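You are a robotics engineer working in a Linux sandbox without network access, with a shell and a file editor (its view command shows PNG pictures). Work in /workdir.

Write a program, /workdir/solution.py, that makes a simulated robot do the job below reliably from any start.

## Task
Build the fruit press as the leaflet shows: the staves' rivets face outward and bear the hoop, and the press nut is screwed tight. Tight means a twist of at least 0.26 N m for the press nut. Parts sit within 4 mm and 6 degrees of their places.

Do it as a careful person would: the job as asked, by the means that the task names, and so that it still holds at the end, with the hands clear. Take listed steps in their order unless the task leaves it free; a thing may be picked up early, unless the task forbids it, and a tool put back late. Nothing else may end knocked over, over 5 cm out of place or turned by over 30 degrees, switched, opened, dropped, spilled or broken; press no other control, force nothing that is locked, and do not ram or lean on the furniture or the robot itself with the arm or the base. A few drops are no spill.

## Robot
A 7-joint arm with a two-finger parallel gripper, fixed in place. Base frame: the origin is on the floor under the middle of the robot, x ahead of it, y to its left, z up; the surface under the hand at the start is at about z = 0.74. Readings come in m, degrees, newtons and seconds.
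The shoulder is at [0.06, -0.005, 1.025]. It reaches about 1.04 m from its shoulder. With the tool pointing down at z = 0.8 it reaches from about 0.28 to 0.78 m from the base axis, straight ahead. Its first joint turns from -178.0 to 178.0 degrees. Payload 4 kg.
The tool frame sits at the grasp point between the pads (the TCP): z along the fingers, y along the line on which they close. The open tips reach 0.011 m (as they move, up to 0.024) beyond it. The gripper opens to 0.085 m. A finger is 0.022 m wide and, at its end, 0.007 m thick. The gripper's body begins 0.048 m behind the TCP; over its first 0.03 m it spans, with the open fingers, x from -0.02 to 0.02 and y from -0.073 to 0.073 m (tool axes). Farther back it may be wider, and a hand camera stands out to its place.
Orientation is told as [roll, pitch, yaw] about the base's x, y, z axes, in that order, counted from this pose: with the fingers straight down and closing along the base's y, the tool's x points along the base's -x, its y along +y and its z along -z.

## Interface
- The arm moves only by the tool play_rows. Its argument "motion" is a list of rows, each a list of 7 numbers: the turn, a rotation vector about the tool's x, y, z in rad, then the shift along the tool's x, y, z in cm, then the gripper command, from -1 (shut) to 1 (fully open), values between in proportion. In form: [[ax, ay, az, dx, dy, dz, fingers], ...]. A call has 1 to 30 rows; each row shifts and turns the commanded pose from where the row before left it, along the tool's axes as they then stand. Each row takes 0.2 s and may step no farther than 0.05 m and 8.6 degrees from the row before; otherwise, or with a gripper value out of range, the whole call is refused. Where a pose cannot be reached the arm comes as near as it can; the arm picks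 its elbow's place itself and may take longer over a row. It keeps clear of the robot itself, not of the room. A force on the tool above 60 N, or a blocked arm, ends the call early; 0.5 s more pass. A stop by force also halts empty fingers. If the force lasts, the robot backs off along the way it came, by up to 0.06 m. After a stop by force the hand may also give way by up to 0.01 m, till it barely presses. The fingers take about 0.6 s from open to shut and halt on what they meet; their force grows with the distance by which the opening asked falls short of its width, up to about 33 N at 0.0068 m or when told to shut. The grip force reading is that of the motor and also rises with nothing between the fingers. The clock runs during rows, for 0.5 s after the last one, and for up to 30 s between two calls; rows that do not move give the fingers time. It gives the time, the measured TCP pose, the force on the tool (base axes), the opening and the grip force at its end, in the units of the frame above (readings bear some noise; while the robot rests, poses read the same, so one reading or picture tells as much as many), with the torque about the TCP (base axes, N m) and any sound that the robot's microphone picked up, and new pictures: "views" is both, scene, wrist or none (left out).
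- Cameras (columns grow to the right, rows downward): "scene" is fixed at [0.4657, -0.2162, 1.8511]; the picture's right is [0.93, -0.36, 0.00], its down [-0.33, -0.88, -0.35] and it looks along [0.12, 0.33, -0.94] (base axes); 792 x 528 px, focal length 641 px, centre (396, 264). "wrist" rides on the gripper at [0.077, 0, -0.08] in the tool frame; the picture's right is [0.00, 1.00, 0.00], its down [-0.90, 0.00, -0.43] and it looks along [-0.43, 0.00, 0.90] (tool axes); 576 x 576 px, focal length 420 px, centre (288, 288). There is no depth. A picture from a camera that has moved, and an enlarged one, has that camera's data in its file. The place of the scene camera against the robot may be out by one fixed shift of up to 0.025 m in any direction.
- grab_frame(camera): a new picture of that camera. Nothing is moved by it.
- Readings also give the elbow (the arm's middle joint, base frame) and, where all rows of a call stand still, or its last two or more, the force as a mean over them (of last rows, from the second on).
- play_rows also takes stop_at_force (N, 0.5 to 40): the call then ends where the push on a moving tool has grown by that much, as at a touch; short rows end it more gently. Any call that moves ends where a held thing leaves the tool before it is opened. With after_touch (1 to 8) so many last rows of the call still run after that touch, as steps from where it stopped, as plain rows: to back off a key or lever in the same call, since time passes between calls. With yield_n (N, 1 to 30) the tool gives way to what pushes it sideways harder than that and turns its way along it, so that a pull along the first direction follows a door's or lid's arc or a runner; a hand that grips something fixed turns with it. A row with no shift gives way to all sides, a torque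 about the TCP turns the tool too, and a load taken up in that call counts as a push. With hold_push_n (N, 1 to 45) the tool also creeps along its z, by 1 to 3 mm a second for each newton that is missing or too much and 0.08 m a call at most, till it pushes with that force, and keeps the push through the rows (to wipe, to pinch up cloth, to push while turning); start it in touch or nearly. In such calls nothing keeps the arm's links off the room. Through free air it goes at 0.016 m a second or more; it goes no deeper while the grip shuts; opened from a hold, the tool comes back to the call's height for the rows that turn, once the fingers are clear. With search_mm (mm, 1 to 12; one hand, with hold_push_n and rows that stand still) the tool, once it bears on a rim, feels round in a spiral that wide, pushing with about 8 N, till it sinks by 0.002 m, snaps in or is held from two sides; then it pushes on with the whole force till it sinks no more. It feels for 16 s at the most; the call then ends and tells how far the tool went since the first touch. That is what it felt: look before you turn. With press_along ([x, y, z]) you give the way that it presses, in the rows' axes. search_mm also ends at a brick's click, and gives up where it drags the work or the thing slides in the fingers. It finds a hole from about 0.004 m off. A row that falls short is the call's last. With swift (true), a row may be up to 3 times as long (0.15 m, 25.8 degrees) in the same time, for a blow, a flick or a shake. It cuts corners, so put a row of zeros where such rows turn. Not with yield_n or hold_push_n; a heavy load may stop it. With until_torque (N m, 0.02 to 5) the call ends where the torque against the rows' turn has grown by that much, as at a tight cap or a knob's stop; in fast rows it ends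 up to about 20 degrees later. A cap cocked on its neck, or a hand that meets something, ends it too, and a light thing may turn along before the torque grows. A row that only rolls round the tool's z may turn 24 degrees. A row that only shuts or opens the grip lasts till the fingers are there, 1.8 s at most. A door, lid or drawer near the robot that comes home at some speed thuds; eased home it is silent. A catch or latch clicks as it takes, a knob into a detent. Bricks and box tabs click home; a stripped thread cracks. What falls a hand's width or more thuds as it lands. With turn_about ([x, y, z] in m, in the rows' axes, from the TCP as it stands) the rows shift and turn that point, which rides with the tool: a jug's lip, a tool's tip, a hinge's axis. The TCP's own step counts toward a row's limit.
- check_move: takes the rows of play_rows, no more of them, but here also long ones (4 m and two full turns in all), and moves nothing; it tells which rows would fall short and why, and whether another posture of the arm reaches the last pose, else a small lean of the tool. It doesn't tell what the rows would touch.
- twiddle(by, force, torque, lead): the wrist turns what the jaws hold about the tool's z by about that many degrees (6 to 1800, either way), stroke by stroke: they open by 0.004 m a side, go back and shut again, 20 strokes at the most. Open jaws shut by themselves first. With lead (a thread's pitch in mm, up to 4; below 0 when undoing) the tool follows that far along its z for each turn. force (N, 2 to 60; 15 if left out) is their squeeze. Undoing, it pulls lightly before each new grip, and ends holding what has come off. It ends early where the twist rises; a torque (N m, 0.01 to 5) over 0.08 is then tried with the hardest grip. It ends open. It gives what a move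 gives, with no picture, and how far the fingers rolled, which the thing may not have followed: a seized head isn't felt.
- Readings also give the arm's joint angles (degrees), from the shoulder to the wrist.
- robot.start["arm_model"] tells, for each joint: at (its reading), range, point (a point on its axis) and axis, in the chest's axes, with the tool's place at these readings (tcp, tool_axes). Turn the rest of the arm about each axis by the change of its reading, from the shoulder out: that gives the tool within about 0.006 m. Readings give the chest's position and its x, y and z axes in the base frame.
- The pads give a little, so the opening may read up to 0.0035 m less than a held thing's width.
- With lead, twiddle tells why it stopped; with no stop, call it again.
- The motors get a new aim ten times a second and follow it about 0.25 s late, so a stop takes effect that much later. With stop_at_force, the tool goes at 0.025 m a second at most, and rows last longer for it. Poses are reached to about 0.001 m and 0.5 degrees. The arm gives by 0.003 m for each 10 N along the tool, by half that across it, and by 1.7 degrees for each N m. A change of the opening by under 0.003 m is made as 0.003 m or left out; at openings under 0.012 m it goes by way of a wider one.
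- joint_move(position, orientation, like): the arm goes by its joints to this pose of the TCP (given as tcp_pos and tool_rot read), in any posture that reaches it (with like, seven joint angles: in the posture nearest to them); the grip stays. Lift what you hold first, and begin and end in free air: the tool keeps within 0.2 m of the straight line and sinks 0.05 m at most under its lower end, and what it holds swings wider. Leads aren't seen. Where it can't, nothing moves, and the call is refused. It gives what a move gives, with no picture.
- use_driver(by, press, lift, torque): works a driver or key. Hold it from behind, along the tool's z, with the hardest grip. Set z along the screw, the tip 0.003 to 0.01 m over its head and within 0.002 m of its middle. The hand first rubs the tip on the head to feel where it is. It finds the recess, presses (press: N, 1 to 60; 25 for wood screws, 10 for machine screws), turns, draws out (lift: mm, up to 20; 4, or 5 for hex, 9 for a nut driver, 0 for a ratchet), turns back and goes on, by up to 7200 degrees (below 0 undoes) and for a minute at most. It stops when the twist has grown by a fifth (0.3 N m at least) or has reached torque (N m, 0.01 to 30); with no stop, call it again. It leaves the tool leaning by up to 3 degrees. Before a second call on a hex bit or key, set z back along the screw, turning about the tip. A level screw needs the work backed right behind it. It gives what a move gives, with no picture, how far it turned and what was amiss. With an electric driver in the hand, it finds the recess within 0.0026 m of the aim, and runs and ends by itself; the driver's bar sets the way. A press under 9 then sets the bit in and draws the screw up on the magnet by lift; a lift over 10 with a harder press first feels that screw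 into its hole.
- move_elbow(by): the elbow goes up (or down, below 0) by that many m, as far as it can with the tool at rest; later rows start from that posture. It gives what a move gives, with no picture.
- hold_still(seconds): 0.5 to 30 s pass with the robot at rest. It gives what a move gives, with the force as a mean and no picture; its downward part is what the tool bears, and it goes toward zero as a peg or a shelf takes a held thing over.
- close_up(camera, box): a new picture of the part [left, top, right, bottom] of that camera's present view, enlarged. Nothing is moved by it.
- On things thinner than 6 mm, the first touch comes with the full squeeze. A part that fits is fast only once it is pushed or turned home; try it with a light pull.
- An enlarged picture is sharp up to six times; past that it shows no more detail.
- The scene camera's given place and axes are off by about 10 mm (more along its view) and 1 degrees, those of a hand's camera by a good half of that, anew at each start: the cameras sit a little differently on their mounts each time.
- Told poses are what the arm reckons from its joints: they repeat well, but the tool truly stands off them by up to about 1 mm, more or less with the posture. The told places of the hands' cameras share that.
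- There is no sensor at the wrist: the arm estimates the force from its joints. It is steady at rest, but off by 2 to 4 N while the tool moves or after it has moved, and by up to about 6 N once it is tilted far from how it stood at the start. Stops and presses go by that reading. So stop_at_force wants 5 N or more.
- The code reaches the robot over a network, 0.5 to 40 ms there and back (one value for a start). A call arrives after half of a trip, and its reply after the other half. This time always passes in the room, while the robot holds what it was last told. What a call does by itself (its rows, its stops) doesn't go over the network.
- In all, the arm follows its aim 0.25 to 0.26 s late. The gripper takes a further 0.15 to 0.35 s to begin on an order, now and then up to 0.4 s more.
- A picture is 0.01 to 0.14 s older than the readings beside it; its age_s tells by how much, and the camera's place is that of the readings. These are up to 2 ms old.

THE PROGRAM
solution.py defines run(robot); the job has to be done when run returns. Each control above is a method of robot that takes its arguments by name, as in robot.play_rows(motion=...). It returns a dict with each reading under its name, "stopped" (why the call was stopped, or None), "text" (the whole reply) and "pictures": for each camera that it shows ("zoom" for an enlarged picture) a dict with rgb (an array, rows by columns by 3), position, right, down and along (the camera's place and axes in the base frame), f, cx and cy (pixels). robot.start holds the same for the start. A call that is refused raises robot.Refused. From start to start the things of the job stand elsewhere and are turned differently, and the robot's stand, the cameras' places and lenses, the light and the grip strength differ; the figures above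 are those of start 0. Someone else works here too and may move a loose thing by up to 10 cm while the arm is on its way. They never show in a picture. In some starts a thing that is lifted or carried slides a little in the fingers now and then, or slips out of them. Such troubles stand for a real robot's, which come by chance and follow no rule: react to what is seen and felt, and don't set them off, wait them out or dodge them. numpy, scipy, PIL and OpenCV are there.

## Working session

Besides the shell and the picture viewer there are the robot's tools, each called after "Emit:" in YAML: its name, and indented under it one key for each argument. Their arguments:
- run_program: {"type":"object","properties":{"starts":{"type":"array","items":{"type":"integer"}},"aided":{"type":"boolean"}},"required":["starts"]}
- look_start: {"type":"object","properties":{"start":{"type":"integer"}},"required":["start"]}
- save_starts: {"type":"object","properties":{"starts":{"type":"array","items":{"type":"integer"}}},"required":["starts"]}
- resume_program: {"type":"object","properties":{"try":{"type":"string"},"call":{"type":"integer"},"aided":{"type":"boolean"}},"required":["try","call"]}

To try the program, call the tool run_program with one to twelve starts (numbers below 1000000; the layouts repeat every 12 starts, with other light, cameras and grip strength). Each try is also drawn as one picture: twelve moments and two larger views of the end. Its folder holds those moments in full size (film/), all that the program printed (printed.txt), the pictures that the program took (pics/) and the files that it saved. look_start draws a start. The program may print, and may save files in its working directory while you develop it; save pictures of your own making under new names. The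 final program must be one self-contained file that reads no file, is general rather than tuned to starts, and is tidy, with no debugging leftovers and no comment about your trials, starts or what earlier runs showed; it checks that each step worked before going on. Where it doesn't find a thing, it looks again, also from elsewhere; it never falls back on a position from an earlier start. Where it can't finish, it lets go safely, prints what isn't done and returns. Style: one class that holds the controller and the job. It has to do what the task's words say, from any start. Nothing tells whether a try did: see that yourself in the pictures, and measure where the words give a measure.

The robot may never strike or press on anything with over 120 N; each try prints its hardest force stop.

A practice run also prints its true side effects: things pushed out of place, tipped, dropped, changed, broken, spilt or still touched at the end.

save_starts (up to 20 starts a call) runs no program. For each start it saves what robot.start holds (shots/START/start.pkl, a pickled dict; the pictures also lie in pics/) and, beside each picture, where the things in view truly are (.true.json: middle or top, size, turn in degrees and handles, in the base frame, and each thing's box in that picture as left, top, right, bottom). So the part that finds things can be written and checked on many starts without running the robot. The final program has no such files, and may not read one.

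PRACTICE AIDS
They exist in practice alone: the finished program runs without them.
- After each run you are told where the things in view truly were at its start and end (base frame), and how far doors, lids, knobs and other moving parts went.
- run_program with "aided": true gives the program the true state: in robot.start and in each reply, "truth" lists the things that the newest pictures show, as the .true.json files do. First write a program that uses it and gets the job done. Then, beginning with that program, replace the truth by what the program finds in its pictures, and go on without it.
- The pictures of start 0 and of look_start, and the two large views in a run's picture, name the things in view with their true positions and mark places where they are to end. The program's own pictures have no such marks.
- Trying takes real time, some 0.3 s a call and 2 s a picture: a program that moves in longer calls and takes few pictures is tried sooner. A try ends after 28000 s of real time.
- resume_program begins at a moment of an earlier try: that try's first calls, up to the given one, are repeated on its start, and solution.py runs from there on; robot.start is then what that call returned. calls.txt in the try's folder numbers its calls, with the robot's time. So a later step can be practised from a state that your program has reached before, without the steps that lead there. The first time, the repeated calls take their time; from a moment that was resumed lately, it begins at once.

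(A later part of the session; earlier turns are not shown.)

```bash
cd /workdir; cat src/34_find.py src/36_parts.py
```

```text
# ---------------------------------------------------------------- finding things

TABLE_GUESS = 0.74


def red_places(view, z):
    """Middles of the red patches in a view, taken to be at the height z, the largest first."""
    red, green, blue = np.moveaxis(view.light, 2, 0)
    mask = cv2.morphologyEx((red - green > 0.62).astype(np.uint8), cv2.MORPH_CLOSE, np.ones((9, 9), np.uint8))
    _, _, stats, middles = cv2.connectedComponentsWithStats(mask)
    places = [on_level(view, middles[i], z) for i in np.argsort(-stats[:, 4]) if i and stats[i, 4] > 100]
    return [p for p in places if 0.35 < np.hypot(p[0], p[1]) < 0.85][:3]


def unexplored(press):
    """A lid over all that may stand about before it has been looked at: high beyond the board, low over it."""
    away = heading(press[:3, 3])
    spots = np.array([(x, y) for x in steps(0.45, 0.015) for y in steps(0.7, 0.015)])
    height = np.where(spots[:, 0] > 0.2, 0.3, 0.13) + TABLE
    return shape(cloud=apply(pose(press[:3, 3]) @ turn(Z, away), np.c_[spots, height]))



def board_tint(views, press):
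    """The log colour of the bare grey board."""
    spots = apply(press, [(x, y, BOARD) for x in steps(0.42, 0.02) for y in steps(0.14, 0.02) if np.hypot(x, y) > 0.13])
    seen = [(view, project(view, spots)[0]) for view in views]
    return np.median(np.concatenate([sample(view.light, pixels[in_sight(view, pixels)]) for view, pixels in seen]), 0)


def in_sight(view, pixels, margin=2):
    return within(view, pixels, margin) & (sample(hand_mask(view), pixels) > 0)


def showing(views, point, most=12):
    """The views that have the point in sight, the sharpest first."""
    scales = []
    for view in views:
        pixel, depth = project(view, point[None])
        scales.append((view.f / depth * in_sight(view, pixel, 10))[0])
    return [views[k] for k in np.argsort(scales)[::-1][:most] if scales[k] > 0]


def finish_mask(view, finish):
    """Where a view shows this finish."""
    if finish not in view.maps:
        red, green, blue = np.moveaxis(cv2.GaussianBlur(view.light, (0, 0), 0.8) - view.grey, 2, 0)
        warm, yellow = red - green, green - blue
        if finish == 'dotted':
            grey = view.light.mean(2)
            size = int(view.f * 0.017) // 2 * 2 + 1
            strokes = [np.ones((1, size)), np.ones((size, 1)), np.eye(size - 2), np.eye(size - 2)[::-1]]
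            pit = np.min([cv2.morphologyEx(grey, cv2.MORPH_BLACKHAT, k.astype(np.uint8)) for k in strokes], 0)
            dots = (pit > 0.1) & (pit >= cv2.dilate(pit, np.ones((3, 3), np.uint8))) & (warm < 0.36)
            mask = cv2.boxFilter(dots.astype(np.float32), -1, (3 * size, 3 * size), normalize=False) > 2.5
        else:
            mask = {'pale wood': (warm > 0.12) & (warm < 0.45) & (yellow > 0.17) & (green > -1.15),
                    'brown wood': (warm > 0.24) & (warm < 0.56) & (yellow > 0.14) & (green < -0.1),
                    'red': warm > 0.44, 'iron': (np.abs(warm) < 0.17) & (np.abs(yellow) < 0.17) & (green < -0.3),
                    'brass': (warm > 0.06) & (warm < 0.36) & (yellow > 0.22)}[finish]
        view.maps[finish] = mask.astype(np.uint8)
    return view.maps[finish]


def likeness(kind, views, points, blockers=None):
    """For each row of points, the share of their sightings that show the finish of this kind of part."""
    total, count = np.zeros(len(points)), np.full(len(points), 1e-3)
    for view in views:
        rows = np.flatnonzero(within(view, project(view, points.mean(1))[0], -60))
        pixels = project(view, points[rows])[0]
        seen = in_sight(view, pixels)
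        if blockers is not None:
            seen[seen] = ~hidden(points[rows][seen], view.eye[:3, 3], blockers)
        total[rows] += (sample(finish_mask(view, FINISHES[kind]), pixels) * seen).sum(1)
        count[rows] += seen.sum(1)
    return total / count


def segments(view, press):
    """The straight edges of a view that lie over the table: the rays to their ends and the normals of their planes."""
    if 'segments' not in view.maps:
        found = cv2.createLineSegmentDetector(cv2.LSD_REFINE_STD, 0.8, 0.6, 1.0).detect(np.ascontiguousarray(view.rgb[..., 0]))[0]
        ends = np.zeros((0, 2, 2)) if found is None else found.reshape(-1, 2, 2).astype(float)
        middles, along = ends.mean(1), ends[:, 1] - ends[:, 0]
        spots = on_level(view, middles, press[2, 3] + BOARD)
        length = np.linalg.norm(along, axis=1) * project(view, spots)[1] / view.f
        local = apply(inv(press), spots)
        keep = (length > 0.013) & (sample(hand_mask(view), middles) > 0) & (np.abs(local[:, :2] - (0, 0.07)) < (0.75, 0.36)).all(1)
        across = unit(along[:, ::-1] * (1, -1)) * 2.5
        sides = sample(view.light, np.stack([middles + across, middles - across]))
        keep &= (sides[..., 0] - sides[..., 2]).max(0) > 0.35
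        ends = rays(view, ends[keep])
        view.maps['segments'] = ends, unit(np.cross(ends[:, 0], ends[:, 1]))
    return view.maps['segments']


def crossings(a, b, press):
    """The lines in space, as pairs of ends, that an edge of the view a and one of the view b may both show."""
    (ends_a, planes_a), (ends_b, planes_b) = segments(a, press), segments(b, press)
    from_a, from_b = a.eye[:3, 3], b.eye[:3, 3]
    depths = (planes_b @ (from_b - from_a)) / (ends_a @ planes_b.T + 1e-12)
    heights = from_a[2] + depths * ends_a[..., 2:] - press[2, 3]
    fine = ((heights > TABLE - 12 * MM) & (heights < 0.1)).all(1) & (np.abs(planes_a @ planes_b.T) < 0.96)
    i, j = np.nonzero(fine)
    line = from_a + depths[i, :, j][..., None] * ends_a[i]
    other = from_b + ends_b[j] * ((planes_a[i] @ (from_a - from_b))[:, None] / (dot(ends_b[j], planes_a[i, None]) + 1e-12))[..., None]
    length, way = np.linalg.norm(line[:, 1] - line[:, 0], axis=1), unit(line[:, 1] - line[:, 0])
    low, high = np.sort(dot(other - line[:, :1], way[:, None]), 1).T
    shared, whole = np.minimum(high, length) - np.maximum(low, 0), np.maximum(high, length) - np.minimum(low, 0)
    keep = (shared > 0.014) & (shared > 0.55 * whole) & (whole < 0.12)
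    span = np.c_[np.minimum(low, 0), np.maximum(high, length)]
    return (line[:, :1] + span[..., None] * way[:, None])[keep]


def mean_support(views, points, tangents, tolerance, facing=None):
    """Edge support over all views for each row of points; facing(eye) tells which of them can be seen from there."""
    total, count = np.zeros(len(points)), np.full(len(points), 0.8 * points.shape[1])
    for view in views:
        rows = np.flatnonzero(within(view, project(view, points.mean(1))[0], -30))
        if len(rows):
            value, seen = support(view, points[rows], tangents[rows], tolerance)
            weight = seen if facing is None else seen * facing(view.eye[:3, 3], rows)
            total[rows] += (value * weight).sum(1)
            count[rows] += weight.sum(1)
    return total / count


def lines_in_space(views, press, known, most):
    """The best supported straight edges that are not those of the known shapes."""
    lines = np.concatenate([np.zeros((0, 2, 3))] + [crossings(a, b, press) for a, b in itertools.combinations(views, 2)])
    if not len(lines):
        return []
    way, length = unit(lines[:, 1] - lines[:, 0]), np.linalg.norm(lines[:, 1] - lines[:, 0], axis=1)
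    points = lines[:, :1] + (lines[:, 1:] - lines[:, :1]) * np.linspace(0.08, 0.92, 5)[:, None]
    apart_from_known = cKDTree(known.cloud).query(points, distance_upper_bound=4.5 * MM)[0]
    keep = np.isinf(apart_from_known).mean(1) > 0.3
    lines, way, length, points = lines[keep], way[keep], length[keep], points[keep]
    worth = mean_support(views, points, np.broadcast_to(way[:, None], points.shape), 0.8 * MM)
    worth = worth * (worth > 0.17) * np.sqrt(length)
    chosen = []
    while len(chosen) < most and len(worth) and worth.max() > 0:
        k = np.argmax(worth)
        chosen.append(lines[k])
        offset = lines - lines[k].mean(0)
        along = offset @ way[k]
        beside = np.linalg.norm(offset - along[..., None] * way[k], axis=2).max(1)
        worth[(beside < 4 * MM) & (np.abs(along.mean(1)) < 0.5 * length[k] + 0.25 * length)] = 0
    return chosen


def box_support(views, centres, axes, half, tolerance):
    """Edge support of many boxes of one size; the rows of axes are each box's own axes."""
    spots, ways, faces = [], [], []
    for k, i, j in itertools.product(range(3), (-1, 1), (-1, 1)):
        n1, n2 = i * np.eye(3)[(k + 1) % 3], j * np.eye(3)[(k + 2) % 3]
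        count = int(np.clip(round(half[k] / 0.011), 1, 4))
        for along in (np.arange(count) + 0.5) / count * 2 - 1:
            spots.append((n1 + n2) * (half - 0.4 * MM) + np.eye(3)[k] * half * along)
            ways.append(np.eye(3)[k])
            faces.append((n1, n2))
    spots, faces = np.array(spots), np.array(faces)

    def facing(eye, rows):
        look = unit((axes[rows] @ (eye - centres[rows])[..., None])[..., 0])
        return np.maximum(look @ faces[:, 0].T, look @ faces[:, 1].T) > 0.15

    return mean_support(views, centres[:, None] + spots @ axes, np.array(ways) @ axes, tolerance, facing)


def boxes_on(line, half, edges, press):
    """Centres and axes of the boxes above the ground that have the line as part of an edge along one of the given axes."""
    way, length = unit(line[1] - line[0]), np.linalg.norm(line[1] - line[0])
    level = unit(np.cross(way, Z if abs(way[2]) < 0.9 else X))
    centres, axes = [np.zeros((0, 3))], [np.zeros((0, 3, 3))]
    for k in edges:
        spare = 2 * half[k] - length
        if -8 * MM < spare < 1.45 * half[k]:
            slides = np.linspace(-spare / 2, spare / 2, 1 if spare < 5 * MM else 2 if spare < 12 * MM else 4)
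            roll, hand, slide = (g.reshape(-1, 1) for g in np.meshgrid(np.arange(24) * np.pi / 12, (-1, 1), slides))
            first = level * np.cos(roll) + np.cross(way, level) * np.sin(roll)
            second = np.cross(way, first)
            centres.append(line.mean(0) + way * slide + first * half[(k + 1) % 3] + hand * second * half[(k + 2) % 3])
            axes.append(np.roll(np.stack([np.broadcast_to(way, first.shape), first, second], 1), k, 1))
    centres, axes = np.concatenate(centres), np.concatenate(axes)
    tips = centres[:, None] + (np.array(list(itertools.product((-1, 1), repeat=3))) * half) @ axes
    lowest = np.where(apply(inv(press), tips)[..., 1] > TABLE_FRONT, tips[..., 2] - press[2, 3] - TABLE, 0).min(1)
    keep = (lowest > -5 * MM) & (lowest < 0.085) & (centres[:, 2] > ground(press, centres))
    return centres[keep], axes[keep]


def peaks(places, scores, radius, most):
    """Indices of the best scores, no two of them from places nearer than the radius, and not too many from one spot."""
    scores, chosen = scores.copy(), []
    while len(chosen) < most and len(scores) and scores.max() > 0:
        chosen.append(np.argmax(scores))
        away = np.linalg.norm(places - places[chosen[-1]], axis=1)
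        scores *= (away >= radius) * np.where(away < 0.035, 0.88, 1.0)
    return chosen


def box_guesses(kind, lines, views, press, most):
    """Likely poses of staves or blocks along the lines."""
    half = SHAPES[kind].boxes[0, 12:] + 0.85 * MM
    options = [boxes_on(line, half, (2,) if kind == 'stave' else (0, 1, 2), press) for line in lines]
    centres, axes = (np.concatenate(column) for column in zip((np.zeros((0, 3)), np.zeros((0, 3, 3))), *options))
    alike = likeness(kind, views, centres[:, None] + CORES[kind] @ axes)
    centres, axes, alike = centres[alike > 0.4], axes[alike > 0.4], alike[alike > 0.4]
    scores = box_support(views, centres, axes, half, 1.0 * MM) * alike
    return [pose(centres[k], axes[k].T) for k in peaks(centres, scores * (scores > 0.1), 5 * MM, most)]


def climb(s, T, views, blockers, tilt, reach):
    """Improves the pose of a shape by trying many small changes, ever finer."""
    chance = np.random.default_rng(0)
    for share in (1.0, 0.7, 0.45, 0.3, 0.2):
        twists = chance.uniform(-1, 1, (300, 6)) * share * np.array([tilt, tilt, tilt, reach, reach, 1.5 * reach])
        twists[0], twists[1:60, :3] = 0, 0
        T, _ = best_of(s, T, views, twists, max(1.0 * MM, 0.45 * share * reach), blockers)
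    return T


def round_guesses(kind, cells, views, press, blockers, most):
    """Likely poses of a round part that stands or lies on one of the cells."""
    s = SHAPES[kind]
    body = shape(wire=s.wire[:len(s.wire) - len(MARKS.get(kind, shape()).wire)], rods=s.rods[:1], drums=s.drums[:2])
    cells = np.c_[cells[:, :2], ground(press, cells)]
    cells = cells[likeness(kind, views, cells[:, None] + CORES[kind][:4] * (1, 1, 0) + 0.012 * Z) > 0.28]
    lying = np.arange(12) * np.pi / 12 if kind == 'drain tube' else []
    options = []
    for R, extra in itertools.product([np.eye(4)] + [turn(Z, a) @ turn(Y, np.pi / 2) for a in lying], (0, 0.008, 0.017)):
        here = placed(body, R)
        points, tangents, _ = outline(here, 9.0 * Z)
        keep = np.flatnonzero(~hidden(points, 9.0 * Z, here))
        keep = keep[np.linspace(0, len(keep) - 1, 20).astype(int)]
        centres = cells + (extra - apply(R, s.cloud)[:, 2].min()) * Z
        scores = mean_support(views, centres[:, None] + points[keep], np.broadcast_to(tangents[keep], (len(cells), 20, 3)), 2 * MM)
        best = np.argsort(-scores)[:300]
        scores = scores[best] * likeness(kind, views, centres[best, None] + apply(R, CORES[kind]))
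        options += [(scores[k], shift(*centres[best[k]]) @ R) for k in peaks(centres[best], scores, 0.02, most)]
    guesses = []
    for k in peaks(np.array([T[:3, 3] for _, T in options]), np.array([score for score, _ in options]), 0.012, most):
        T = options[k][1]
        near = showing(views, T[:3, 3], 9)
        if kind != 'press nut':
            T = climb(body, T, near, blockers, min(0.45, 0.013 / np.linalg.norm(body.wire[:, :3], axis=1).max()), 0.006)
        if kind in MARKS:
            spins = np.c_[np.outer(rad(np.arange(0, 180, 2.5)), T[:3, 2]), np.zeros((72, 3))]
            T, _ = best_of(MARKS[kind], T, near, spins, (2.5 if kind == 'press nut' else 1.2) * MM)
        if kind == 'press nut':
            T = climb(MARKS[kind], T, near, blockers, 0.2, 0.008) @ shift(z=NUT_BAR)
            rolls = [T @ turn(X, a) @ shift(z=-NUT_BAR) for a in np.arange(24) * np.pi / 12]
            guesses += sorted(rolls, key=lambda T: -rate(body, T, near, twist_grid(), 1.5 * MM)[0])[:3]
        else:
            guesses.append(T)
    return guesses


def body_of(kind):
    """A part as far as it can be fitted without knowing which end of it is which."""
    return SLAT if kind == 'stave' else BRICK if kind == 'block' else SHAPES[kind]


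def edge_credit(kind, T, views, blockers):
    """How well the edges in the views bear out a part at this pose, from 0 to 1. Either end of a stave counts for much."""
    here = placed(only(body_of(kind), 'wire', 'rods', 'balls', 'boxes', 'drums'), T)
    pulls = [edge_pulls(here, view, 0.8 * MM, blockers) for view in views]
    points, _, misses, clear = (np.concatenate(column) for column in zip(*pulls))
    values = np.minimum(clear / 0.45, 1) * np.exp(-0.5 * (misses / (0.7 * MM)) ** 2)
    total = values.sum() / (len(values) + 12)
    if kind == 'stave':
        along = (points - T[:3, 3]) @ T[:3, 2]
        ends = [(values[end].sum() + 5 * total) / (end.sum() + 6) for end in (along > 0.0535, along < -0.0535)]
        total = 0.5 * total + 0.3 * min(ends) + 0.2 * max(ends)
    return total


def credit(kind, T, views, blockers):
    """The same, if the colour is right too."""
    return edge_credit(kind, T, views, blockers) * min(1.0, likeness(kind, views, apply(T, CORES[kind])[None], blockers)[0] / 0.8)


def neighbours_of(T, views, blockers):
    """Other poses of a stave that share edges with this one: slid along its length, or across by one side."""
    ends = shape(wire=SLAT.wire[np.abs(SLAT.wire[:, 5]) < 0.5], boxes=SLAT.boxes)
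    slid, _ = best_of(ends, T, views, np.c_[np.zeros((61, 3)), np.outer(steps(0.045, 0.0015), T[:3, 2])], 0.8 * MM, blockers)
    rolls = [slid @ shift(x) @ turn(Z, a) @ shift(-x) for x in (-0.015, 0.015) for a in rad([-14, 14])]
    return [slid, slid @ shift(y=0.007), slid @ shift(y=-0.007)] + rolls


def gap_between(kind, T, solids):
    """From a part to the nearest of the solids; below zero where they overlap."""
    points = apply(T, body_of(kind).cloud)
    far = np.linalg.norm(solids.boxes[:, :3] - T[:3, 3], axis=1) - np.linalg.norm(solids.boxes[:, 12:], axis=1)
    near = shape(boxes=solids.boxes[far < 0.11], drums=solids.drums)
    return distances(points, near).min()


def find_rivet(T, views, known):
    """A stave's pose turned so that its rivet is where the views show it, or where it alone can be; and whether that is sure."""
    poses = [T, T @ turn(Z, np.pi), T @ turn(X, np.pi), T @ turn(Y, np.pi)]
    heads = np.array([apply(T, RIVET + MM * Y) for T in poses])
    solids, scores = join(only(known, 'boxes', 'drums'), placed(only(SLAT, 'boxes'), T)), np.zeros(4)
    for view in views:
        pixels = project(view, heads)[0]
        red, green, _ = (sample(view.light, pixels) - view.grey).T
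        seen = in_sight(view, pixels) & ~hidden(heads, view.eye[:3, 3], solids, -1.5 * MM)
        scores += seen * np.clip(np.minimum((-0.5 - green) / 0.25, (0.2 - red + green) / 0.1), -1.5, 1)
    gaps = distances(np.array([apply(T, RIVET + 3 * MM * Y) for T in poses]), known)
    scores += 0.4 * (np.abs(gaps) < 1.5 * MM) - np.clip(-gaps / MM - 1.5, 0, 3)
    order = np.argsort(-scores)
    return poses[order[0]], scores[order[0]] > 1.2 + scores[order[1]] and scores[order[0]] > -0.5


def candidate(kind, T, views, known, reaches=(2.5, 1.5, 1.0, 0.8)):
    """A part fitted to the views from the pose T."""
    near = showing(views, T[:3, 3]) or views
    T, _ = fit(body_of(kind), T, near, reaches, known)
    return Record(kind=kind, T=T, views=near, credit=credit(kind, T, near, known), sure=kind != 'stave', fitted=False, setbacks=0)


def guided(kind, T):
    """Whether a part at this pose in the press's frame is in a rack's slot or on the spindle or pegs."""
    guides = np.array({'stave': RACK_SLOTS, 'block': [(0, 32), (0, -32)], 'hoop': np.zeros((0, 2))}.get(kind, [(0, 0)])) * MM
    return abs(T[2, 2]) > 0.98 and np.linalg.norm(guides - T[:2, 3], axis=1).min(initial=1) < 6 * MM


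def detect(views, press, known, wanted, centre, reach, hints=()):
    """The parts that the views show within reach (along, across the board) of the centre, at most so many of each kind.

    known: the shapes that are not looked for; hints: parts as they were last known, which may have moved only a little."""
    middle = apply(inv(press), centre)
    cells = apply(press, [(middle[0] + x, middle[1] + y, 0) for x in steps(reach[0], 0.004) for y in steps(reach[1], 0.004)])
    lines = lines_in_space(views, press, known, 260) if wanted.get('stave') or wanted.get('block') else []
    options, found = [], []
    for hint in hints:
        near = showing(views, hint.T[:3, 3], 8)
        starts = [hint.T] + [climb(body_of(hint.kind), shift(z=z) @ hint.T, near, known, 0.2, 0.008) for z in (-0.012, 0, 0.012)]
        options += [candidate(hint.kind, T, views, known) for T in starts]
    for kind, count in wanted.items():
        if count and kind in ('stave', 'block'):
            guesses = box_guesses(kind, lines, views, press, 24 + 10 * count)
        else:
            guesses = round_guesses(kind, cells, views, press, known, 5) if count else []
        options += [candidate(kind, T, views, known) for T in guesses]

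    def worth(o):
        place, gap = apply(inv(press), o.T[:3, 3]), gap_between(o.kind, o.T, known)
        if (np.abs(place - middle)[:2] > reach).any() or place[1] < TABLE_FRONT or len(o.views) < 2:
            return 0
        if gap < -2.8 * MM and not guided(o.kind, inv(press) @ o.T):
            return 0
        return o.credit * (wanted[o.kind] > sum(p.kind == o.kind for p in found)) * np.interp(gap, (3 * MM, 12 * MM), (1, 0.65))

    while options:
        values = [worth(o) for o in options]
        best = options[int(np.argmax(values))]
        options = [o for o, value in zip(options, values) if value and o is not best]
        for _ in range(2 if best.kind == 'stave' else 0):
            best = max([best] + [candidate('stave', T, views, known) for T in neighbours_of(best.T, best.views, known)], key=worth)
        if worth(best) < 0.38:
            break
        found.append(best)
        known = join(known, placed(body_of(best.kind), best.T))
        for o in options:
            if apart(o.T, best.T)[0] < 0.13 and worth(o):
                o.credit = credit(o.kind, o.T, o.views, known)
    for part in found:
        if part.kind == 'stave':
            part.T, part.sure = find_rivet(part.T, part.views, known)
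    return found


def backdrop(views, press):
    """Walls round whatever large thing stands on the table behind the board, such as the leaflet."""
    spots = apply(press, np.stack(np.meshgrid(steps(0.8, 0.01), 0.33 + steps(0.15, 0.01), [TABLE], indexing='ij'), -1)[:, :, 0])
    bare = likeness('stave', views, spots.reshape(-1, 1, 3)).reshape(spots.shape[:2]) > 0.4
    taken = cv2.morphologyEx((~bare).astype(np.uint8), cv2.MORPH_CLOSE, np.ones((3, 3), np.uint8))
    taken = cv2.morphologyEx(taken, cv2.MORPH_OPEN, np.ones((11, 9), np.uint8), borderType=cv2.BORDER_CONSTANT, borderValue=0)
    taken = cv2.dilate(taken, np.ones((3, 3), np.uint8))
    walls = spots[taken > cv2.erode(taken, np.ones((3, 3), np.uint8), borderType=cv2.BORDER_CONSTANT, borderValue=0)]
    return shape(cloud=np.concatenate([walls + z * Z for z in np.arange(0.005, 0.31, 0.015)] + [spots[::2, ::2][taken[::2, ::2] > 0] + 0.3 * Z]))
```

```bash
cd /workdir; cat src/40_arm.py src/45_grasps.py
```

```text
# ---------------------------------------------------------------- the arm

DOWN = np.diag([-1.0, 1.0, -1.0])


def tool_pose(reading):
    return pose(reading['tcp_pos'], Rotation.from_euler('xyz', reading['tool_rot'], degrees=True).as_matrix() @ DOWN)


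def arm_of(start):
    """The arm as shoulder, elbow and wrist, each a single point."""
    model = start['arm_model']
    points = np.array(model['point'] + [model['tcp']])
    lengths = [np.linalg.norm(points[j] - points[i]) for i, j in ((1, 3), (3, 5), (5, 7))]
    return Record(shoulder=np.r_[points[0, :2], points[1, 2]] + start['chest position'], lengths=lengths, limits=rad(model['range']))


def forward(arm, q):
    """Tool pose, elbow and wrist at the joint angles q."""
    T, joints = pose(arm.shoulder), []
    for (twist, bend), length in zip(((q[0], q[1]), (-q[2], q[3]), (-q[4], q[5])), arm.lengths):
        T = T @ turn(Z, twist) @ turn(Y, bend) @ shift(z=length)
        joints.append(T[:3, 3])
    return T @ turn(Z, np.pi - q[6]), joints[0], joints[1]


def postures(arm, T, swivels):
    """Joint angles for a tool pose, one row for each swivel of the elbow away from straight up; None if too far."""
    upper, fore, hand = arm.lengths
    span = T[:3, 3] - hand * T[:3, 2] - arm.shoulder
    reach = np.linalg.norm(span)
    if not upper - fore < reach < upper + fore:
        return None
    axes = frame(arm.shoulder, span, Z)[:3, :3]
    out = (upper ** 2 - fore ** 2 + reach ** 2) / (2 * reach)
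    side = np.sqrt(upper ** 2 - out ** 2)
    e1 = np.c_[side * np.cos(swivels), side * np.sin(swivels), np.full(len(swivels), out)] @ axes.T / upper
    e2 = (span - upper * e1) / fore
    hinge = unit(np.cross(e1, e2))

    def twist_bend_twist(M, free):
        first, bend = np.arctan2(M[:, 1, 2], M[:, 0, 2]), np.arccos(np.clip(M[:, 2, 2], -1, 1))
        last = np.arctan2(M[:, 2, 1], -M[:, 2, 0])
        flip = np.abs((first, last)[free]) > rad((125, 90)[free])
        wrapped = [(a + np.pi * flip + np.pi) % (2 * np.pi) - np.pi for a in (first, last)]
        return wrapped[0], np.where(flip, -bend, bend), wrapped[1]

    q1, q2, q3 = twist_bend_twist(np.stack([np.cross(hinge, e1), hinge, e1], 2), 1)
    q5, q6, q7 = twist_bend_twist(np.stack([np.cross(hinge, e2), hinge, e2], 1) @ T[:3, :3] * (-1, -1, 1), 0)
    return np.c_[q1, q2, -q3, np.arccos(np.clip(dot(e1, e2), -1, 1)), -q5, q6, -q7]


def posture(arm, T):
    """The most comfortable joint angles for a tool pose and their strain (0 is easy); (None, inf) if out of reach."""
    swivels = rad([0, -12, 12, -24, 24])
    q = postures(arm, T, swivels)
    if q is None:
        return None, np.inf
    room = np.minimum(q - arm.limits[:, 0], arm.limits[:, 1] - q) - rad([5, 5, 5, 5, 5, 5, 6])
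    room[:, 3] = np.minimum(room[:, 3], q[:, 3] - rad(22))
    strain = np.maximum(1 - room / rad(22), 0).sum(1) + 2 * np.abs(swivels) + np.maximum(np.abs(q[:, 4]) - rad(60), 0)
    strain[(room < 0).any(1)] = np.inf
    best = np.argmin(strain)
    return (q[best], strain[best]) if np.isfinite(strain[best]) else (None, np.inf)


def between(A, B, step=0.045, angle=rad(8)):
    """Evenly spaced poses after A up to B."""
    twist = twist_between(A, B)
    count = int(max(1, np.ceil(np.linalg.norm(twist[3:]) / step), np.ceil(np.linalg.norm(twist[:3]) / angle)))
    return [nudged(A, twist * k / count) for k in range(1, count + 1)]


def rows_for(start, poses, fingers):
    steps = [inv(a) @ b for a, b in zip([start] + poses, poses)]
    return [[*map(float, rotvec(s)), *map(float, 100 * s[:3, 3]), float(fingers)] for s in steps]


def twist_between(A, B):
    return np.r_[rotvec(B[:3, :3] @ A[:3, :3].T), B[:3, 3] - A[:3, 3]]


def stride(A, B, step):
    """The move from A to B as a share of what one row may do, if no point of the hand is to go much beyond step."""
    distance, angle = apart(A, B)
    return max(distance / step, angle / min(rad(8), step / 0.12))


def effort(q1, q2):
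    return (np.abs(q1 - q2) * (1.6, 1.6, 0.3, 1, 0.7, 1, 1)).max()



# ---------------------------------------------------------------- grasps
# A grasp is a line along which the hand comes in. Its pose has the fingertips level with an anchor in the part;
# the depth is how far they go on past it.

DEPTHS = np.arange(-12, 37) * MM
WIDE_GAP, NARROW_GAP = 7 * MM, 3.5 * MM
STEEPEST, STANDOFF = rad(68), 0.07


def pinch(width, anchors, xs, zs, cost=0.0, at=np.eye(4)):
    """A way to close on a part along the y axis of the frame at; xs and zs span the patch that the pads can touch."""
    patch = np.stack(np.meshgrid(spread(*xs, 2.0), [0], spread(*zs, 1.5)), -1).reshape(-1, 3)
    return Record(width=width * MM, anchors=[np.array([x, 0, z]) * MM for x, z in anchors], patch=patch * MM, cost=cost, at=at)


def all_round(width, heights, zs, sideways=(0,)):
    return [pinch(width, itertools.product(sideways, heights), (0, 0), zs, at=turn(Z, k * np.pi / 12)) for k in range(12)]


PINCHES = {
    'drain tube': all_round(26, (-32, -16, 0, 16, 32), (-42, 42)),
    'stave': [pinch(30, [(0, z) for z in (-44, -30, -15, 0, 15, 30, 44)], (-3, 3), (-53, 53), at=turn(Z, np.pi / 2)),
              pinch(9, [(0, z) for z in (-44, -20, 0, 44)], (-13, 13), (-53, 53))],
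    'hoop': [pinch(12, [(side * 86, 0), (side * 90, 0)], sorted((side * 73, side * 96)), (-7, 7)) for side in (-1, 1)]
            + [pinch(4, [(0, 0)], (-8, 8), (-9, 9), 1.0, turn(Z, k * np.pi / 6) @ shift(y=70.2 * MM)) for k in range(12)],
    'plate': all_round(32, (4, 10), (-4, 16)),
    'block': [pinch(54, [(0, z) for z in (-8, 0, 8)], (-9, 9), (-16, 16), at=turn(Z, np.pi / 2)),
              pinch(22, [(x, z) for x in (-14, 0, 14) for z in (-8, 0, 8)], (-25, 25), (-16, 16)),
              pinch(36, [(0, z) for z in (-14, 0, 14)], (-9, 9), (-25, 25), at=frame((0, 0, 0), X, Y))],
    'thrust disc': all_round(58, (0,), (-6, 6), (-5, 0, 5)),
    'washer': all_round(36, (0,), (-1.5, 1.5), (-5, 0, 5)),
    'press nut': all_round(32, (0, 8), (-15, 15))
                 + [pinch(10, [(side * 31, 0)], sorted((side * 17, side * 46)), (0, 0), 1.0, shift(z=NUT_BAR) @ turn(X, k * np.pi / 12))
                    for side in (-1, 1) for k in range(12)],
}


@functools.cache
def hand_front(width, gap):
    """For each mm of the tool's x and y, how far ahead the hand reaches, with a margin, as it closes from this gap."""
    spots = np.stack(np.meshgrid(np.arange(-110, 111), np.arange(-110, 111), [0], indexing='ij'), -1)[:, :, 0] * MM
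    front = np.full(spots.shape[:2], -9.0)
    margins = np.array([1.4, 1.4, 2, 2, 2] * 2 + [4] * 7) * MM
    for opening in spread(width + 4.4 * MM, width + 2 * gap, 3 * MM):
        hand = hand_at(opening)
        for box, margin in zip(hand.boxes, margins):
            axes = box[3:12].reshape(3, 3)
            start, way = (spots - box[:3]) @ axes.T, axes[:, 2] + 1e-9
            a, b = (-box[12:] - margin - start) / way, (box[12:] + margin - start) / way
            enter, leave = np.minimum(a, b).max(-1), np.maximum(a, b).min(-1)
            front = np.maximum(front, np.where(enter < leave, leave + fingertip(width) - fingertip(opening), -9))
    for drum in hand.drums:
        front = np.maximum(front, np.where(np.linalg.norm(spots, axis=-1) < drum[7] + 6 * MM, drum[2] + drum[6] + 6 * MM, -9))
    return front


@functools.cache
def hand_corners(width):
    """The corners of the hand as it closes on this width, with some room round those behind the fingers."""
    points = np.concatenate([corners(hand_at(width + 2 * gap)) for gap in (0, WIDE_GAP)])
    return points + np.outer(points[:, 2] < -0.04, 4 * MM * Z)


def free_depth(local, width, gap):
    """How far the hand can go on along its axis before it comes too near the points, given in the tool's frame."""
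    cells = np.clip(np.rint(local[:, :2] / MM).astype(int) + 110, 0, 220)
    return (local[:, 2] - hand_front(width, gap)[cells[:, 0], cells[:, 1]]).min(initial=9.0)


def hold_costs(patch, middle, tip):
    """How poor the hold is at each depth, for a patch and the part's middle given in the tool's frame."""
    patch = patch[np.abs(patch[:, 0]) < 11 * MM][:, ::2]
    past = tip + DEPTHS[:, None] - patch[:, 1]
    inside = np.minimum(np.minimum(past, 34 * MM - past), 11 * MM - np.abs(patch[:, 0]))
    share = (inside > 0) / np.maximum((inside > 0).sum(1, keepdims=True), 1)
    centre = share @ patch
    radius = (share * np.linalg.norm(patch - centre[:, None], axis=2)).sum(1)
    bite, lever = inside.max(1, initial=0), np.linalg.norm(centre - middle[::2], axis=1)
    on_pad = np.abs(tip + DEPTHS - centre[:, 1] - 12 * MM)
    cost = 2 * MM / (radius + MM) * (1 + lever / (50 * MM)) + 5 * np.exp(-bite / (2 * MM)) + on_pad / (60 * MM)
    return np.where(bite > 1.2 * MM, cost, np.inf)


def grasp_table(kind, rows):
    """Poses in the part's frame, widths and costs at each depth of those grasps that the part itself leaves room for."""
    for grasp, width, costs in rows:
        costs[DEPTHS > free_depth(apply(inv(grasp), SHAPES[kind].cloud), width, WIDE_GAP)] = np.inf
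    rows = [row for row in rows if row[2].min() < 6]
    return Record(poses=np.reshape([r[0] for r in rows], (-1, 4, 4)), widths=[r[1] for r in rows], costs=np.reshape([r[2] for r in rows], (-1, len(DEPTHS))))


@functools.cache
def grasps_of(kind):
    """The grasps that hold a part in a known way."""
    rows = []
    for p in PINCHES[kind]:
        for anchor, flip, k in itertools.product(p.anchors, (0, np.pi), range(24)):
            local = shift(*anchor) @ turn(Y, k * np.pi / 12) @ turn(Z, flip) @ shift(z=-fingertip(p.width))
            costs = hold_costs(apply(inv(local), p.patch), inv(p.at @ local)[:3, 3], fingertip(p.width))
            rows.append((p.at @ local, p.width, p.cost + costs))
    return grasp_table(kind, rows)


def level_jaws(at, azimuth, slant):
    """The tool's pose at a point, with its jaws level and its axis leaning by the slant."""
    return pose(at) @ turn(Z, azimuth) @ pose(axes=DOWN) @ turn(Y, slant)


def rough_grasps(kind, T):
    """Grasps with level jaws that take a part as it happens to lie, and may turn it as they close."""
    skin, rows = apply(T, SHAPES[kind].cloud), []
    anchors = apply(T, [z * Z for z in ((-0.03, 0, 0.03) if kind in ('stave', 'drain tube') else (0,))])
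    for anchor, k, slant in itertools.product(anchors, range(36), rad([-50, -35, -20, 0, 20, 35, 50])):
        G = level_jaws(anchor, k * np.pi / 18, slant)
        local = apply(inv(G), skin)
        across = local[np.abs(local[:, 0]) < 13 * MM, 1]
        width = np.round(np.ptp(across) / (2 * MM)) * 2 * MM
        if width + 2 * WIDE_GAP < FULL_OPENING:
            below = DEPTHS * np.cos(slant) + 11 * MM * abs(np.sin(slant))
            costs = width / 0.03 + np.linalg.norm(anchor - T[:3, 3]) / 0.06 + 3 * np.exp(-below / (4 * MM)) + below / 0.1
            rows.append((inv(T) @ G @ shift(0, across.min() + np.ptp(across) / 2, -fingertip(width)), width, np.where(below > 2.4 * MM, costs, np.inf)))
    return grasp_table(kind, rows)


def pressing_poses(kind, T):
    """Poses in which the shut fingers touch the top of a part, the better ones first."""
    skin, poses = apply(T, SHAPES[kind].cloud), []
    for slant, spot, k in itertools.product(rad([0, 20, -20, 40, -40]), apply(T, np.r_[[np.zeros(3)], 0.75 * CORES[kind]]), range(12)):
        top = skin[np.linalg.norm(skin[:, :2] - spot[:2], axis=1) < 9 * MM, 2]
        if len(top):
            poses.append(level_jaws((*spot[:2], top.max()), k * np.pi / 6, slant) @ shift(np.sign(slant) * 11 * MM, 0, -fingertip(0)))
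    return poses


# ---------------------------------------------------------------- where parts go

# Height of each part's middle in the finished press, and the height at which its underside first meets what guides it.
SEATS = {'drain tube': (20.5, 154), 'stave': (33, 0), 'hoop': (70.5, 88), 'plate': (79, 154), 'block': (93, 82),
         'thrust disc': (117, 154), 'washer': (124.5, 154), 'press nut': (141, 154)}
UPSIDE_DOWN = turn(X, np.pi)
ONE_WAY_UP = ('stave', 'plate', 'press nut')
# How parts come to rest on their sides.
LYING = {'stave': [turn(X, np.pi / 2), turn(X, rad(-85.7))], 'drain tube': [turn(X, np.pi / 2)],
         'block': [turn(X, np.pi / 2), turn(Y, np.pi / 2)], 'press nut': [turn(X, np.pi / 2), turn(X, -np.pi / 2)]}


def seats_of(kind, press):
    """The places of this kind of part in the press."""
    middle = press @ shift(z=SEATS[kind][0] * MM)
    if kind == 'stave':
        return [middle @ turn(Z, k * np.pi / 5) @ shift(y=SOCKET_RADIUS) for k in range(10)]
    return [middle @ shift(y=side * 32 * MM) for side in (-1, 1)] if kind == 'block' else [middle]


def likenesses(kind, count=24):
    """The turns under which a part fits its place as well as before."""
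    spins = {'stave': 1, 'hoop': 2, 'plate': 2, 'block': 2}.get(kind, count)
    flips = [np.eye(4)] if kind in ONE_WAY_UP else [np.eye(4), UPSIDE_DOWN]
    return [turn(Z, 2 * np.pi * k / spins) @ flip for flip in flips for k in range(spins)]


def underside(kind, T):
    """How far a part reaches below its middle."""
    return -(SHAPES[kind].cloud @ T[2, :3]).min()


def passable(kind, T, things, moves):
    """Whether a part can be shifted by each of the moves without running into the things, other than one that it is seated in."""
    for s in things:
        gap = gap_between(kind, T, s)
        if gap > -5 * MM and any(gap_between(kind, shift(*move) @ T, s) < min(gap, 0) - 1.2 * MM for move in moves):
            return False
    return True


def way_out(kind, T, things):
    """The shift after which a part can rise straight up from among the things; None if it is pinned."""
    slants = [bearing(a * np.pi / 4) * np.sin(b) + Z * np.cos(b) for b in rad([30, 60, 82]) for a in range(8)]
    for first in [0.012 * Z] + [way * far for far in (0.025, 0.05) for way in slants]:
        if passable(kind, T, things, [first * share for share in (0.2, 0.4, 0.7, 1)] + [first + z * Z for z in np.arange(0.008, 0.07, 0.008)]):
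            return first
    return None


# Where to try a part that does not go in at once: mm along and across the camera's line of sight.
PROBES = [(0, 0), (0, 0), (1.6, 0), (-1.6, 0), (0, 1.3), (0, -1.3), (3.2, 0), (-3.2, 0), (2, 2), (-2, -2), (2, -2), (-2, 2)]
```

```bash
cd /workdir; cat src/50_class.py
```

```text
class PressBuilder:
    """Drives the arm and builds the fruit press."""

    def __init__(self, robot):
        self.robot = robot
        self.arm = arm_of(robot.start)
        self.reading = robot.start
        self.aim = self.tool
        self.fingers = 1.0
        picture = robot.start['pictures']['wrist']
        self.told_axes = self.tool[:3, :3].T @ camera_pose(picture)[:3, :3]
        self.mount = inv(self.tool) @ camera_pose(picture)
        self.press = None
        self.surroundings = shape()
        self.parts = []
        self.held = None
        self.missing = []
        self.views = []
        self.grey = 0.0
        self.settled = True
        self.focal = picture['f'] / picture['cx']

    # ------------------------------------------------------------ moving

    @property
    def tool(self):
        return tool_pose(self.reading)

    @property
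    def force(self):
        return np.array(self.reading['wrist_force'])

    def play(self, poses, free=True, **options):
        """Runs through the poses; returns whether all were played. In free air the aim is trimmed to the readings."""
        for i in range(0, len(poses), 30):
            batch = poses[i:i + 30]
            self.reading, self.settled = self.robot.play_rows(motion=rows_for(self.aim, batch, self.fingers), **options), False
            distance, angle = apart(batch[-1], self.tool)
            if self.reading['stopped'] or distance > 0.015 or angle > rad(3):
                self.aim = self.tool
                return False
            self.aim = batch[-1]
        if free:
            self.aim = nudged(self.aim, 0.25 * twist_between(self.aim, self.tool))
        return True

    def glide(self, T, step=0.03, **options):
        """A straight move."""
        return self.play(between(self.aim, T, step), **options)

    def settle(self):
        if not self.settled:
            self.reading, self.settled = self.robot.hold_still(seconds=0.5), True

    def inch(self, T, step, force=None, **options):
        """A straight move that makes up for how far the arm stands off its aim; returns whether it went all the way."""
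        if force:
            options['stop_at_force'] = force
        return self.play(between(self.aim, nudged(T, twist_between(self.tool, self.aim)), step), free=False, **options)

    def set_opening(self, opening):
        self.fingers = float(np.clip(2 * opening / FULL_OPENING - 1, -1, 1))

    def grip(self, opening):
        self.set_opening(opening)
        self.play([self.aim], free=False)

    def world(self, but=()):
        """Everything that stands still, as one shape."""
        things = [placed(SHAPES[p.kind], p.T) for p in self.parts if p is not self.held and not any(p is b for b in but)]
        return join(placed(PRESS, self.press), self.surroundings, *things)

    def load(self):
        """The solids that move with the tool."""
        hand = join(hand_at(self.reading['width']), hand_at((self.fingers + 1) / 2 * FULL_OPENING))
        return join(hand, placed(only(SHAPES[self.held.kind], 'boxes', 'drums'), self.held.in_hand)) if self.held else hand

    def joints(self, T):
        """The joint angles of the arm's simple model at a pose near the present one."""
        now = rad(self.reading['joint angles'])
        options = postures(self.arm, T, rad(steps(90, 3)))
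        if options is None:
            return now
        options = np.r_[options, options * (1, 1, 1, 1, 1, -1, 1) + np.pi * np.array([0, 0, 0, 0, 1, 0, 1])]
        options += np.round((now - options) / (2 * np.pi)) * 2 * np.pi
        return options[np.argmin(np.linalg.norm(options - now, axis=1))]

    def route(self, start, goal, solids, cloud):
        """Poses along a clear path between two postures, raised at the shoulder as far as needed; None if there is none."""
        first, last = forward(self.arm, start)[0], forward(self.arm, goal)[0]
        ends = [(T, clearance(solids, T, cloud, self.press)) for T in (first, last)]
        for rise, ramp in ((0, 0.3), (0.12, 0.3), (0.24, 0.25), (0.24, 0.08), (0.4, 0.25), (0.4, 0.08), (0.6, 0.12)):
            def at(s):
                along = np.clip((s - 0.6 * (0.3 - ramp)) / (1 - 1.2 * (0.3 - ramp)), 0, 1)
                lift = rise * np.sin(np.pi / 2 * min(1, s / 0.3, (1 - s) / 0.3))
                return forward(self.arm, start + (goal - start) * along - lift * np.eye(7)[1])[0]

            poses, s, gap = [first], 0.0, ends[0][1]
            while s < 1 and len(poses) < 200:
                step = min(1 - s, 0.25)
                while True:
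                    T = at(s + step)
                    excess = stride(poses[-1], T, np.clip(gap, 0.012, 0.045))
                    if excess <= 1:
                        break
                    step *= 0.93 / excess
                s, gap = s + step, clearance(solids, T, cloud, self.press)
                poses.append(T)
                if gap < min([0.028] + [g - 0.002 + 0.15 * apart(T, end)[0] for end, g in ends]):
                    break
            else:
                if s >= 1:
                    return poses[1:]
        return None

    def escapes(self, T, solids, cloud):
        """Short straight ways from a pose into open space, each as a list of poses, the handiest first."""
        here, gap = posture(self.arm, T)[0], clearance(solids, T, cloud, self.press)
        ways = [(max(0.028 - gap, 0), [T])]
        for move in (0.035 * Z, -0.04 * T[:3, 2], 0.07 * Z, -0.08 * T[:3, 2], 0.12 * Z):
            poses = between(T, shift(*move) @ T, 0.018)
            gaps, there = [clearance(solids, P, cloud, self.press) for P in poses], posture(self.arm, poses[-1])[0]
            if there is not None and (here is None or effort(here, there) < 1.2) and min(gaps) > min(gap - 3 * MM, 0.012):
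                ways.append((max(0.028 - gaps[-1], 0) + 0.05 * np.linalg.norm(move), [T] + poses))
        return [poses for _, poses in sorted(ways, key=lambda way: way[0])]

    def path(self, T):
        """Poses along a clear path from the present aim to T."""
        solids, cloud = self.load(), self.world().cloud
        ways = list(itertools.product(*[enumerate(self.escapes(end, solids, cloud)) for end in (self.aim, T)]))
        for (_, out), (_, back) in sorted(ways, key=lambda pair: pair[0][0] + pair[1][0])[:10]:
            poses = self.route(self.joints(out[-1]), posture(self.arm, back[-1])[0], solids, cloud)
            if poses:
                return out[1:] + between(out[-1], poses[0], 0.048, rad(8.5)) + poses[1:] + back[-2::-1]
        raise RuntimeError('there is no clear path')

    def travel(self, T):
        """Goes to a pose by a clear path."""
        if posture(self.arm, T)[0] is None:
            raise RuntimeError('a pose is out of reach')
        for _ in range(3):
            if self.play(self.path(T)):
                return
            if self.held:
                self.check_grip()
            if self.reading['stopped']:
                raise RuntimeError('the arm was stopped: ' + str(self.reading['stopped']))
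        raise RuntimeError('the arm falls short of a pose')

    def reachable(self, T, solids, cloud, margin):
        return posture(self.arm, T)[0] is not None and clearance(solids, T, cloud, self.press, margin + MM) >= margin

    # ------------------------------------------------------------ looking

    def snap(self, box=None):
        """A wrist picture, or an enlarged part of it."""
        self.settle()
        if box is None:
            picture = self.robot.grab_frame(camera='wrist')['pictures']['wrist']
        else:
            picture = self.robot.close_up(camera='wrist', box=box)['pictures']['zoom']
        tool = pose(self.reading['tcp_pos'], camera_pose(picture)[:3, :3] @ self.told_axes.T)
        view = make_view(picture, tool @ self.mount, placed(hand_in_view(self.reading['width']), tool), self.grey)
        view.tool = tool
        return view

    def viewpoint(self, target, distance, azimuth, slant, roll):
        """The tool pose that shows the target, above the fingers in the picture, from this direction."""
        out = bearing(azimuth) * np.sin(slant) + Z * np.cos(slant)
        eye = frame(target + out * distance, -out, bearing(azimuth - np.pi / 2)) @ turn(Z, roll) @ turn(X, rad(-9))
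        return eye @ inv(self.mount)

    def visit(self, poses):
        """Goes to each pose that can be reached, the nearest first, and yields there."""
        left = [(T, posture(self.arm, T)[0]) for T in poses]
        while left:
            now = rad(self.reading['joint angles'])
            T, _ = left.pop(int(np.argmin([effort(now, q) for _, q in left])))
            try:
                self.travel(T)
            except RuntimeError:
                continue
            yield T

    def choose_views(self, points, aims, distance, count, slants=(30,), blockers=None, known=()):
        """Up to count viewpoints that, with the known views, show the points from as many sides as can be."""
        sides = np.array([bearing(a) for a in np.arange(8) * np.pi / 4])

        def worth(eye):
            local = apply(inv(eye), points)
            u, v = (local[:, :2] / np.maximum(local[:, 2:], 1e-3) * self.focal).T
            seen = (np.abs(u) < 0.92) & (v > -0.92) & ((v < 0.15) | ((v < 0.75) & (np.abs(u) < 0.35)))
            if blockers is not None:
                seen &= ~hidden(points, eye[:3, 3], blockers)
            out = eye[:3, 3] - points
            sharp = np.minimum(distance / np.linalg.norm(out, axis=1), 1) ** 2
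            return (seen * sharp)[:, None] * np.clip(0.25 + unit(out) @ sides.T / 0.5, 0.1, 1)

        options = []
        for aim, azimuth, slant, roll in itertools.product(aims, np.arange(10) * np.pi / 5, slants, np.arange(4) * np.pi / 2):
            T = self.viewpoint(aim, distance, azimuth, rad(slant), roll)
            q, strain = posture(self.arm, T)
            if q is not None and strain < 1.2:
                options.append((T, q, worth(T @ self.mount)))
        solids, cloud = self.load(), self.world().cloud
        have = sum((worth(view.eye) for view in known), np.zeros((len(points), 8)))
        chosen, postures_so_far = [], [rad(self.reading['joint angles'])]
        while options and len(chosen) < count:
            gains = [(np.exp(-have) * (1 - np.exp(-w))).sum() / (1 + 0.12 * min(effort(q, p) for p in postures_so_far)) for _, q, w in options]
            for i in np.argsort(gains)[::-1]:
                T, q, w = options[i]
                options[i] = None
                if clearance(solids, T, cloud, self.press) > 0.03:
                    chosen.append(T)
                    postures_so_far.append(q)
                    have = have + w
                    break
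            options = [option for option in options if option is not None]
        return chosen

    def locate_press(self):
        """Finds the press and, from several views of it, the wrist camera's true place on the hand."""
        picture = self.robot.start['pictures']['scene']
        scene = make_view(picture, camera_pose(picture))
        guesses = red_places(scene, TABLE_GUESS + 0.05) + [0.6 * bearing(a) + Z * (TABLE_GUESS + 0.05) for a in rad([0, 30, -30, 60, -60])]
        for guess in guesses:
            self.press = shift(guess[0], guess[1], TABLE_GUESS - TABLE)
            self.surroundings = unexplored(self.press)
            for _ in self.visit(self.choose_views(self.press[None, :3, 3], [self.press[:3, 3]], 0.48, 1, (15, 25))):
                view = self.snap()
                ring, found = find_ring(view, self.press, 0.14)
                if found > 0.6 and self.measure_press(ring):
                    return
        raise RuntimeError('the press is not to be seen')

    def measure_press(self, ring):
        self.press = pose(ring[:3, 3]) @ turn(Z, heading(ring[:3, 0]))
        self.surroundings = unexplored(self.press)
        centre, solids, cloud = self.press[:3, 3], self.load(), self.world().cloud
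        back, poses = heading(-centre), []
        for azimuth, slant, roll in ((0, 40, 180), (-70, 32, 180), (70, 32, 180), (100, 32, 0), (-100, 32, 0), (180, 18, 0), (30, 30, 0)):
            options = [self.viewpoint(centre, d, back + rad(azimuth), rad(slant - less), rad(roll)) for d in (0.36, 0.41) for less in (0, 12)]
            poses += [T for T in options if self.reachable(T, solids, cloud, 0.03)][:1]
        views, rings, wide = [], [], []
        for _ in self.visit(poses):
            wide.append(self.snap())
            view = self.snap(zoom_box(wide[-1], centre, 0.115))
            ring, found = find_ring(view, self.press, 0.028)
            if found > 0.6:
                views.append(view)
                rings.append(ring)
        if len(views) < 4:
            return False
        T, mount = rough_mount(views, rings, self.mount)
        T, mount = calibrate(RING, T, views, mount, (3, 2.5, 2, 1.5, 1.2, 1, 0.8))
        for view in wide:
            view.eye = view.tool @ mount
        turns = [T @ turn(Z, k * np.pi / 5) for k in range(10)]
        T = max(turns, key=lambda T: rate(join(RACKS, BOARD_EDGE), T, wide, np.zeros((1, 6)), 1.5 * MM)[0])
        self.press, self.mount = calibrate(PRESS, T, views + wide, mount, (1.5, 1.2, 1, 0.8, 0.7))
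        self.views = wide
        return all(fit(RING, self.press, [view], (0.8,), give=[1e-5] * 6)[1] > 0.7 for view in views)

    def survey(self):
        """Takes pictures of the board and the table round it from many sides, and finds in them what is missing."""
        points = apply(self.press, [(x, y, BOARD) for x in steps(0.55, 0.05) for y in steps(0.25, 0.05) + 0.04 if x < 0.05 or (y < 0.2 and round(x / 0.05) % 2)])
        aims = apply(self.press, [(x, y, BOARD) for x in steps(0.45, 0.15) for y in (-0.1, 0.04, 0.18)])
        views, self.views = self.views, []
        views += [self.snap() for _ in self.visit(self.choose_views(points, aims, 0.40, 22 - len(views), known=views))]
        self.grey = board_tint(views, self.press)
        for view in views:
            view.grey = self.grey
        picture = self.robot.grab_frame(camera='scene')['pictures']['scene']
        scene = make_view(picture, camera_pose(picture))
        scene.grey = board_tint([scene], self.press)
        self.surroundings = backdrop(views + [scene], self.press)
        self.take_stock(views, apply(self.press, (0, 0.06, 0)), (0.62, 0.28))

    def look_round(self, centre, radius, count):
        """Takes pictures of a spot from several sides and brings what is known of the parts there up to date."""
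        points = centre + radius * np.array([(x, y, 0) for x in steps(0.8, 0.4) for y in steps(0.8, 0.4)])
        poses = self.choose_views(points, [centre], 0.22 + radius, count, (20, 35, 50), self.world())
        self.take_stock([self.snap() for _ in self.visit(poses)], centre, (radius + 0.03, radius + 0.03))

    def lacking(self):
        return {kind: count - sum(p.kind == kind for p in self.parts) for kind, count in COUNTS.items()}

    def lose(self, part):
        """Takes a part off the list of those whose places are known."""
        self.parts = [p for p in self.parts if p is not part]
        self.missing.append(part)
        self.held = None if part is self.held else self.held

    def take_stock(self, views, centre, reach):
        """Checks the loose parts round the centre against new views, and looks in them for the parts that are lacking."""
        for part in list(self.parts):
            if not part.fitted and (np.abs(self.press[:3, :2].T @ (part.T[:3, 3] - centre)) < reach).all():
                seen = candidate(part.kind, part.T, views, self.world([part]))
                if seen.credit > 0.45 and len(seen.views) > 2:
                    part.T, part.views = seen.T, seen.views
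                elif len(showing(views, part.T[:3, 3])) > 2:
                    self.lose(part)
        found = detect(views, self.press, self.world(), self.lacking(), centre, reach, self.missing)
        for part in found:
            former = min([p for p in self.missing if p.kind == part.kind], key=lambda p: apart(p.T, part.T)[0], default=None)
            if former:
                self.missing = [p for p in self.missing if p is not former]
                part.setbacks = former.setbacks
            part.fitted = self.in_place(part)
        self.parts += found
```

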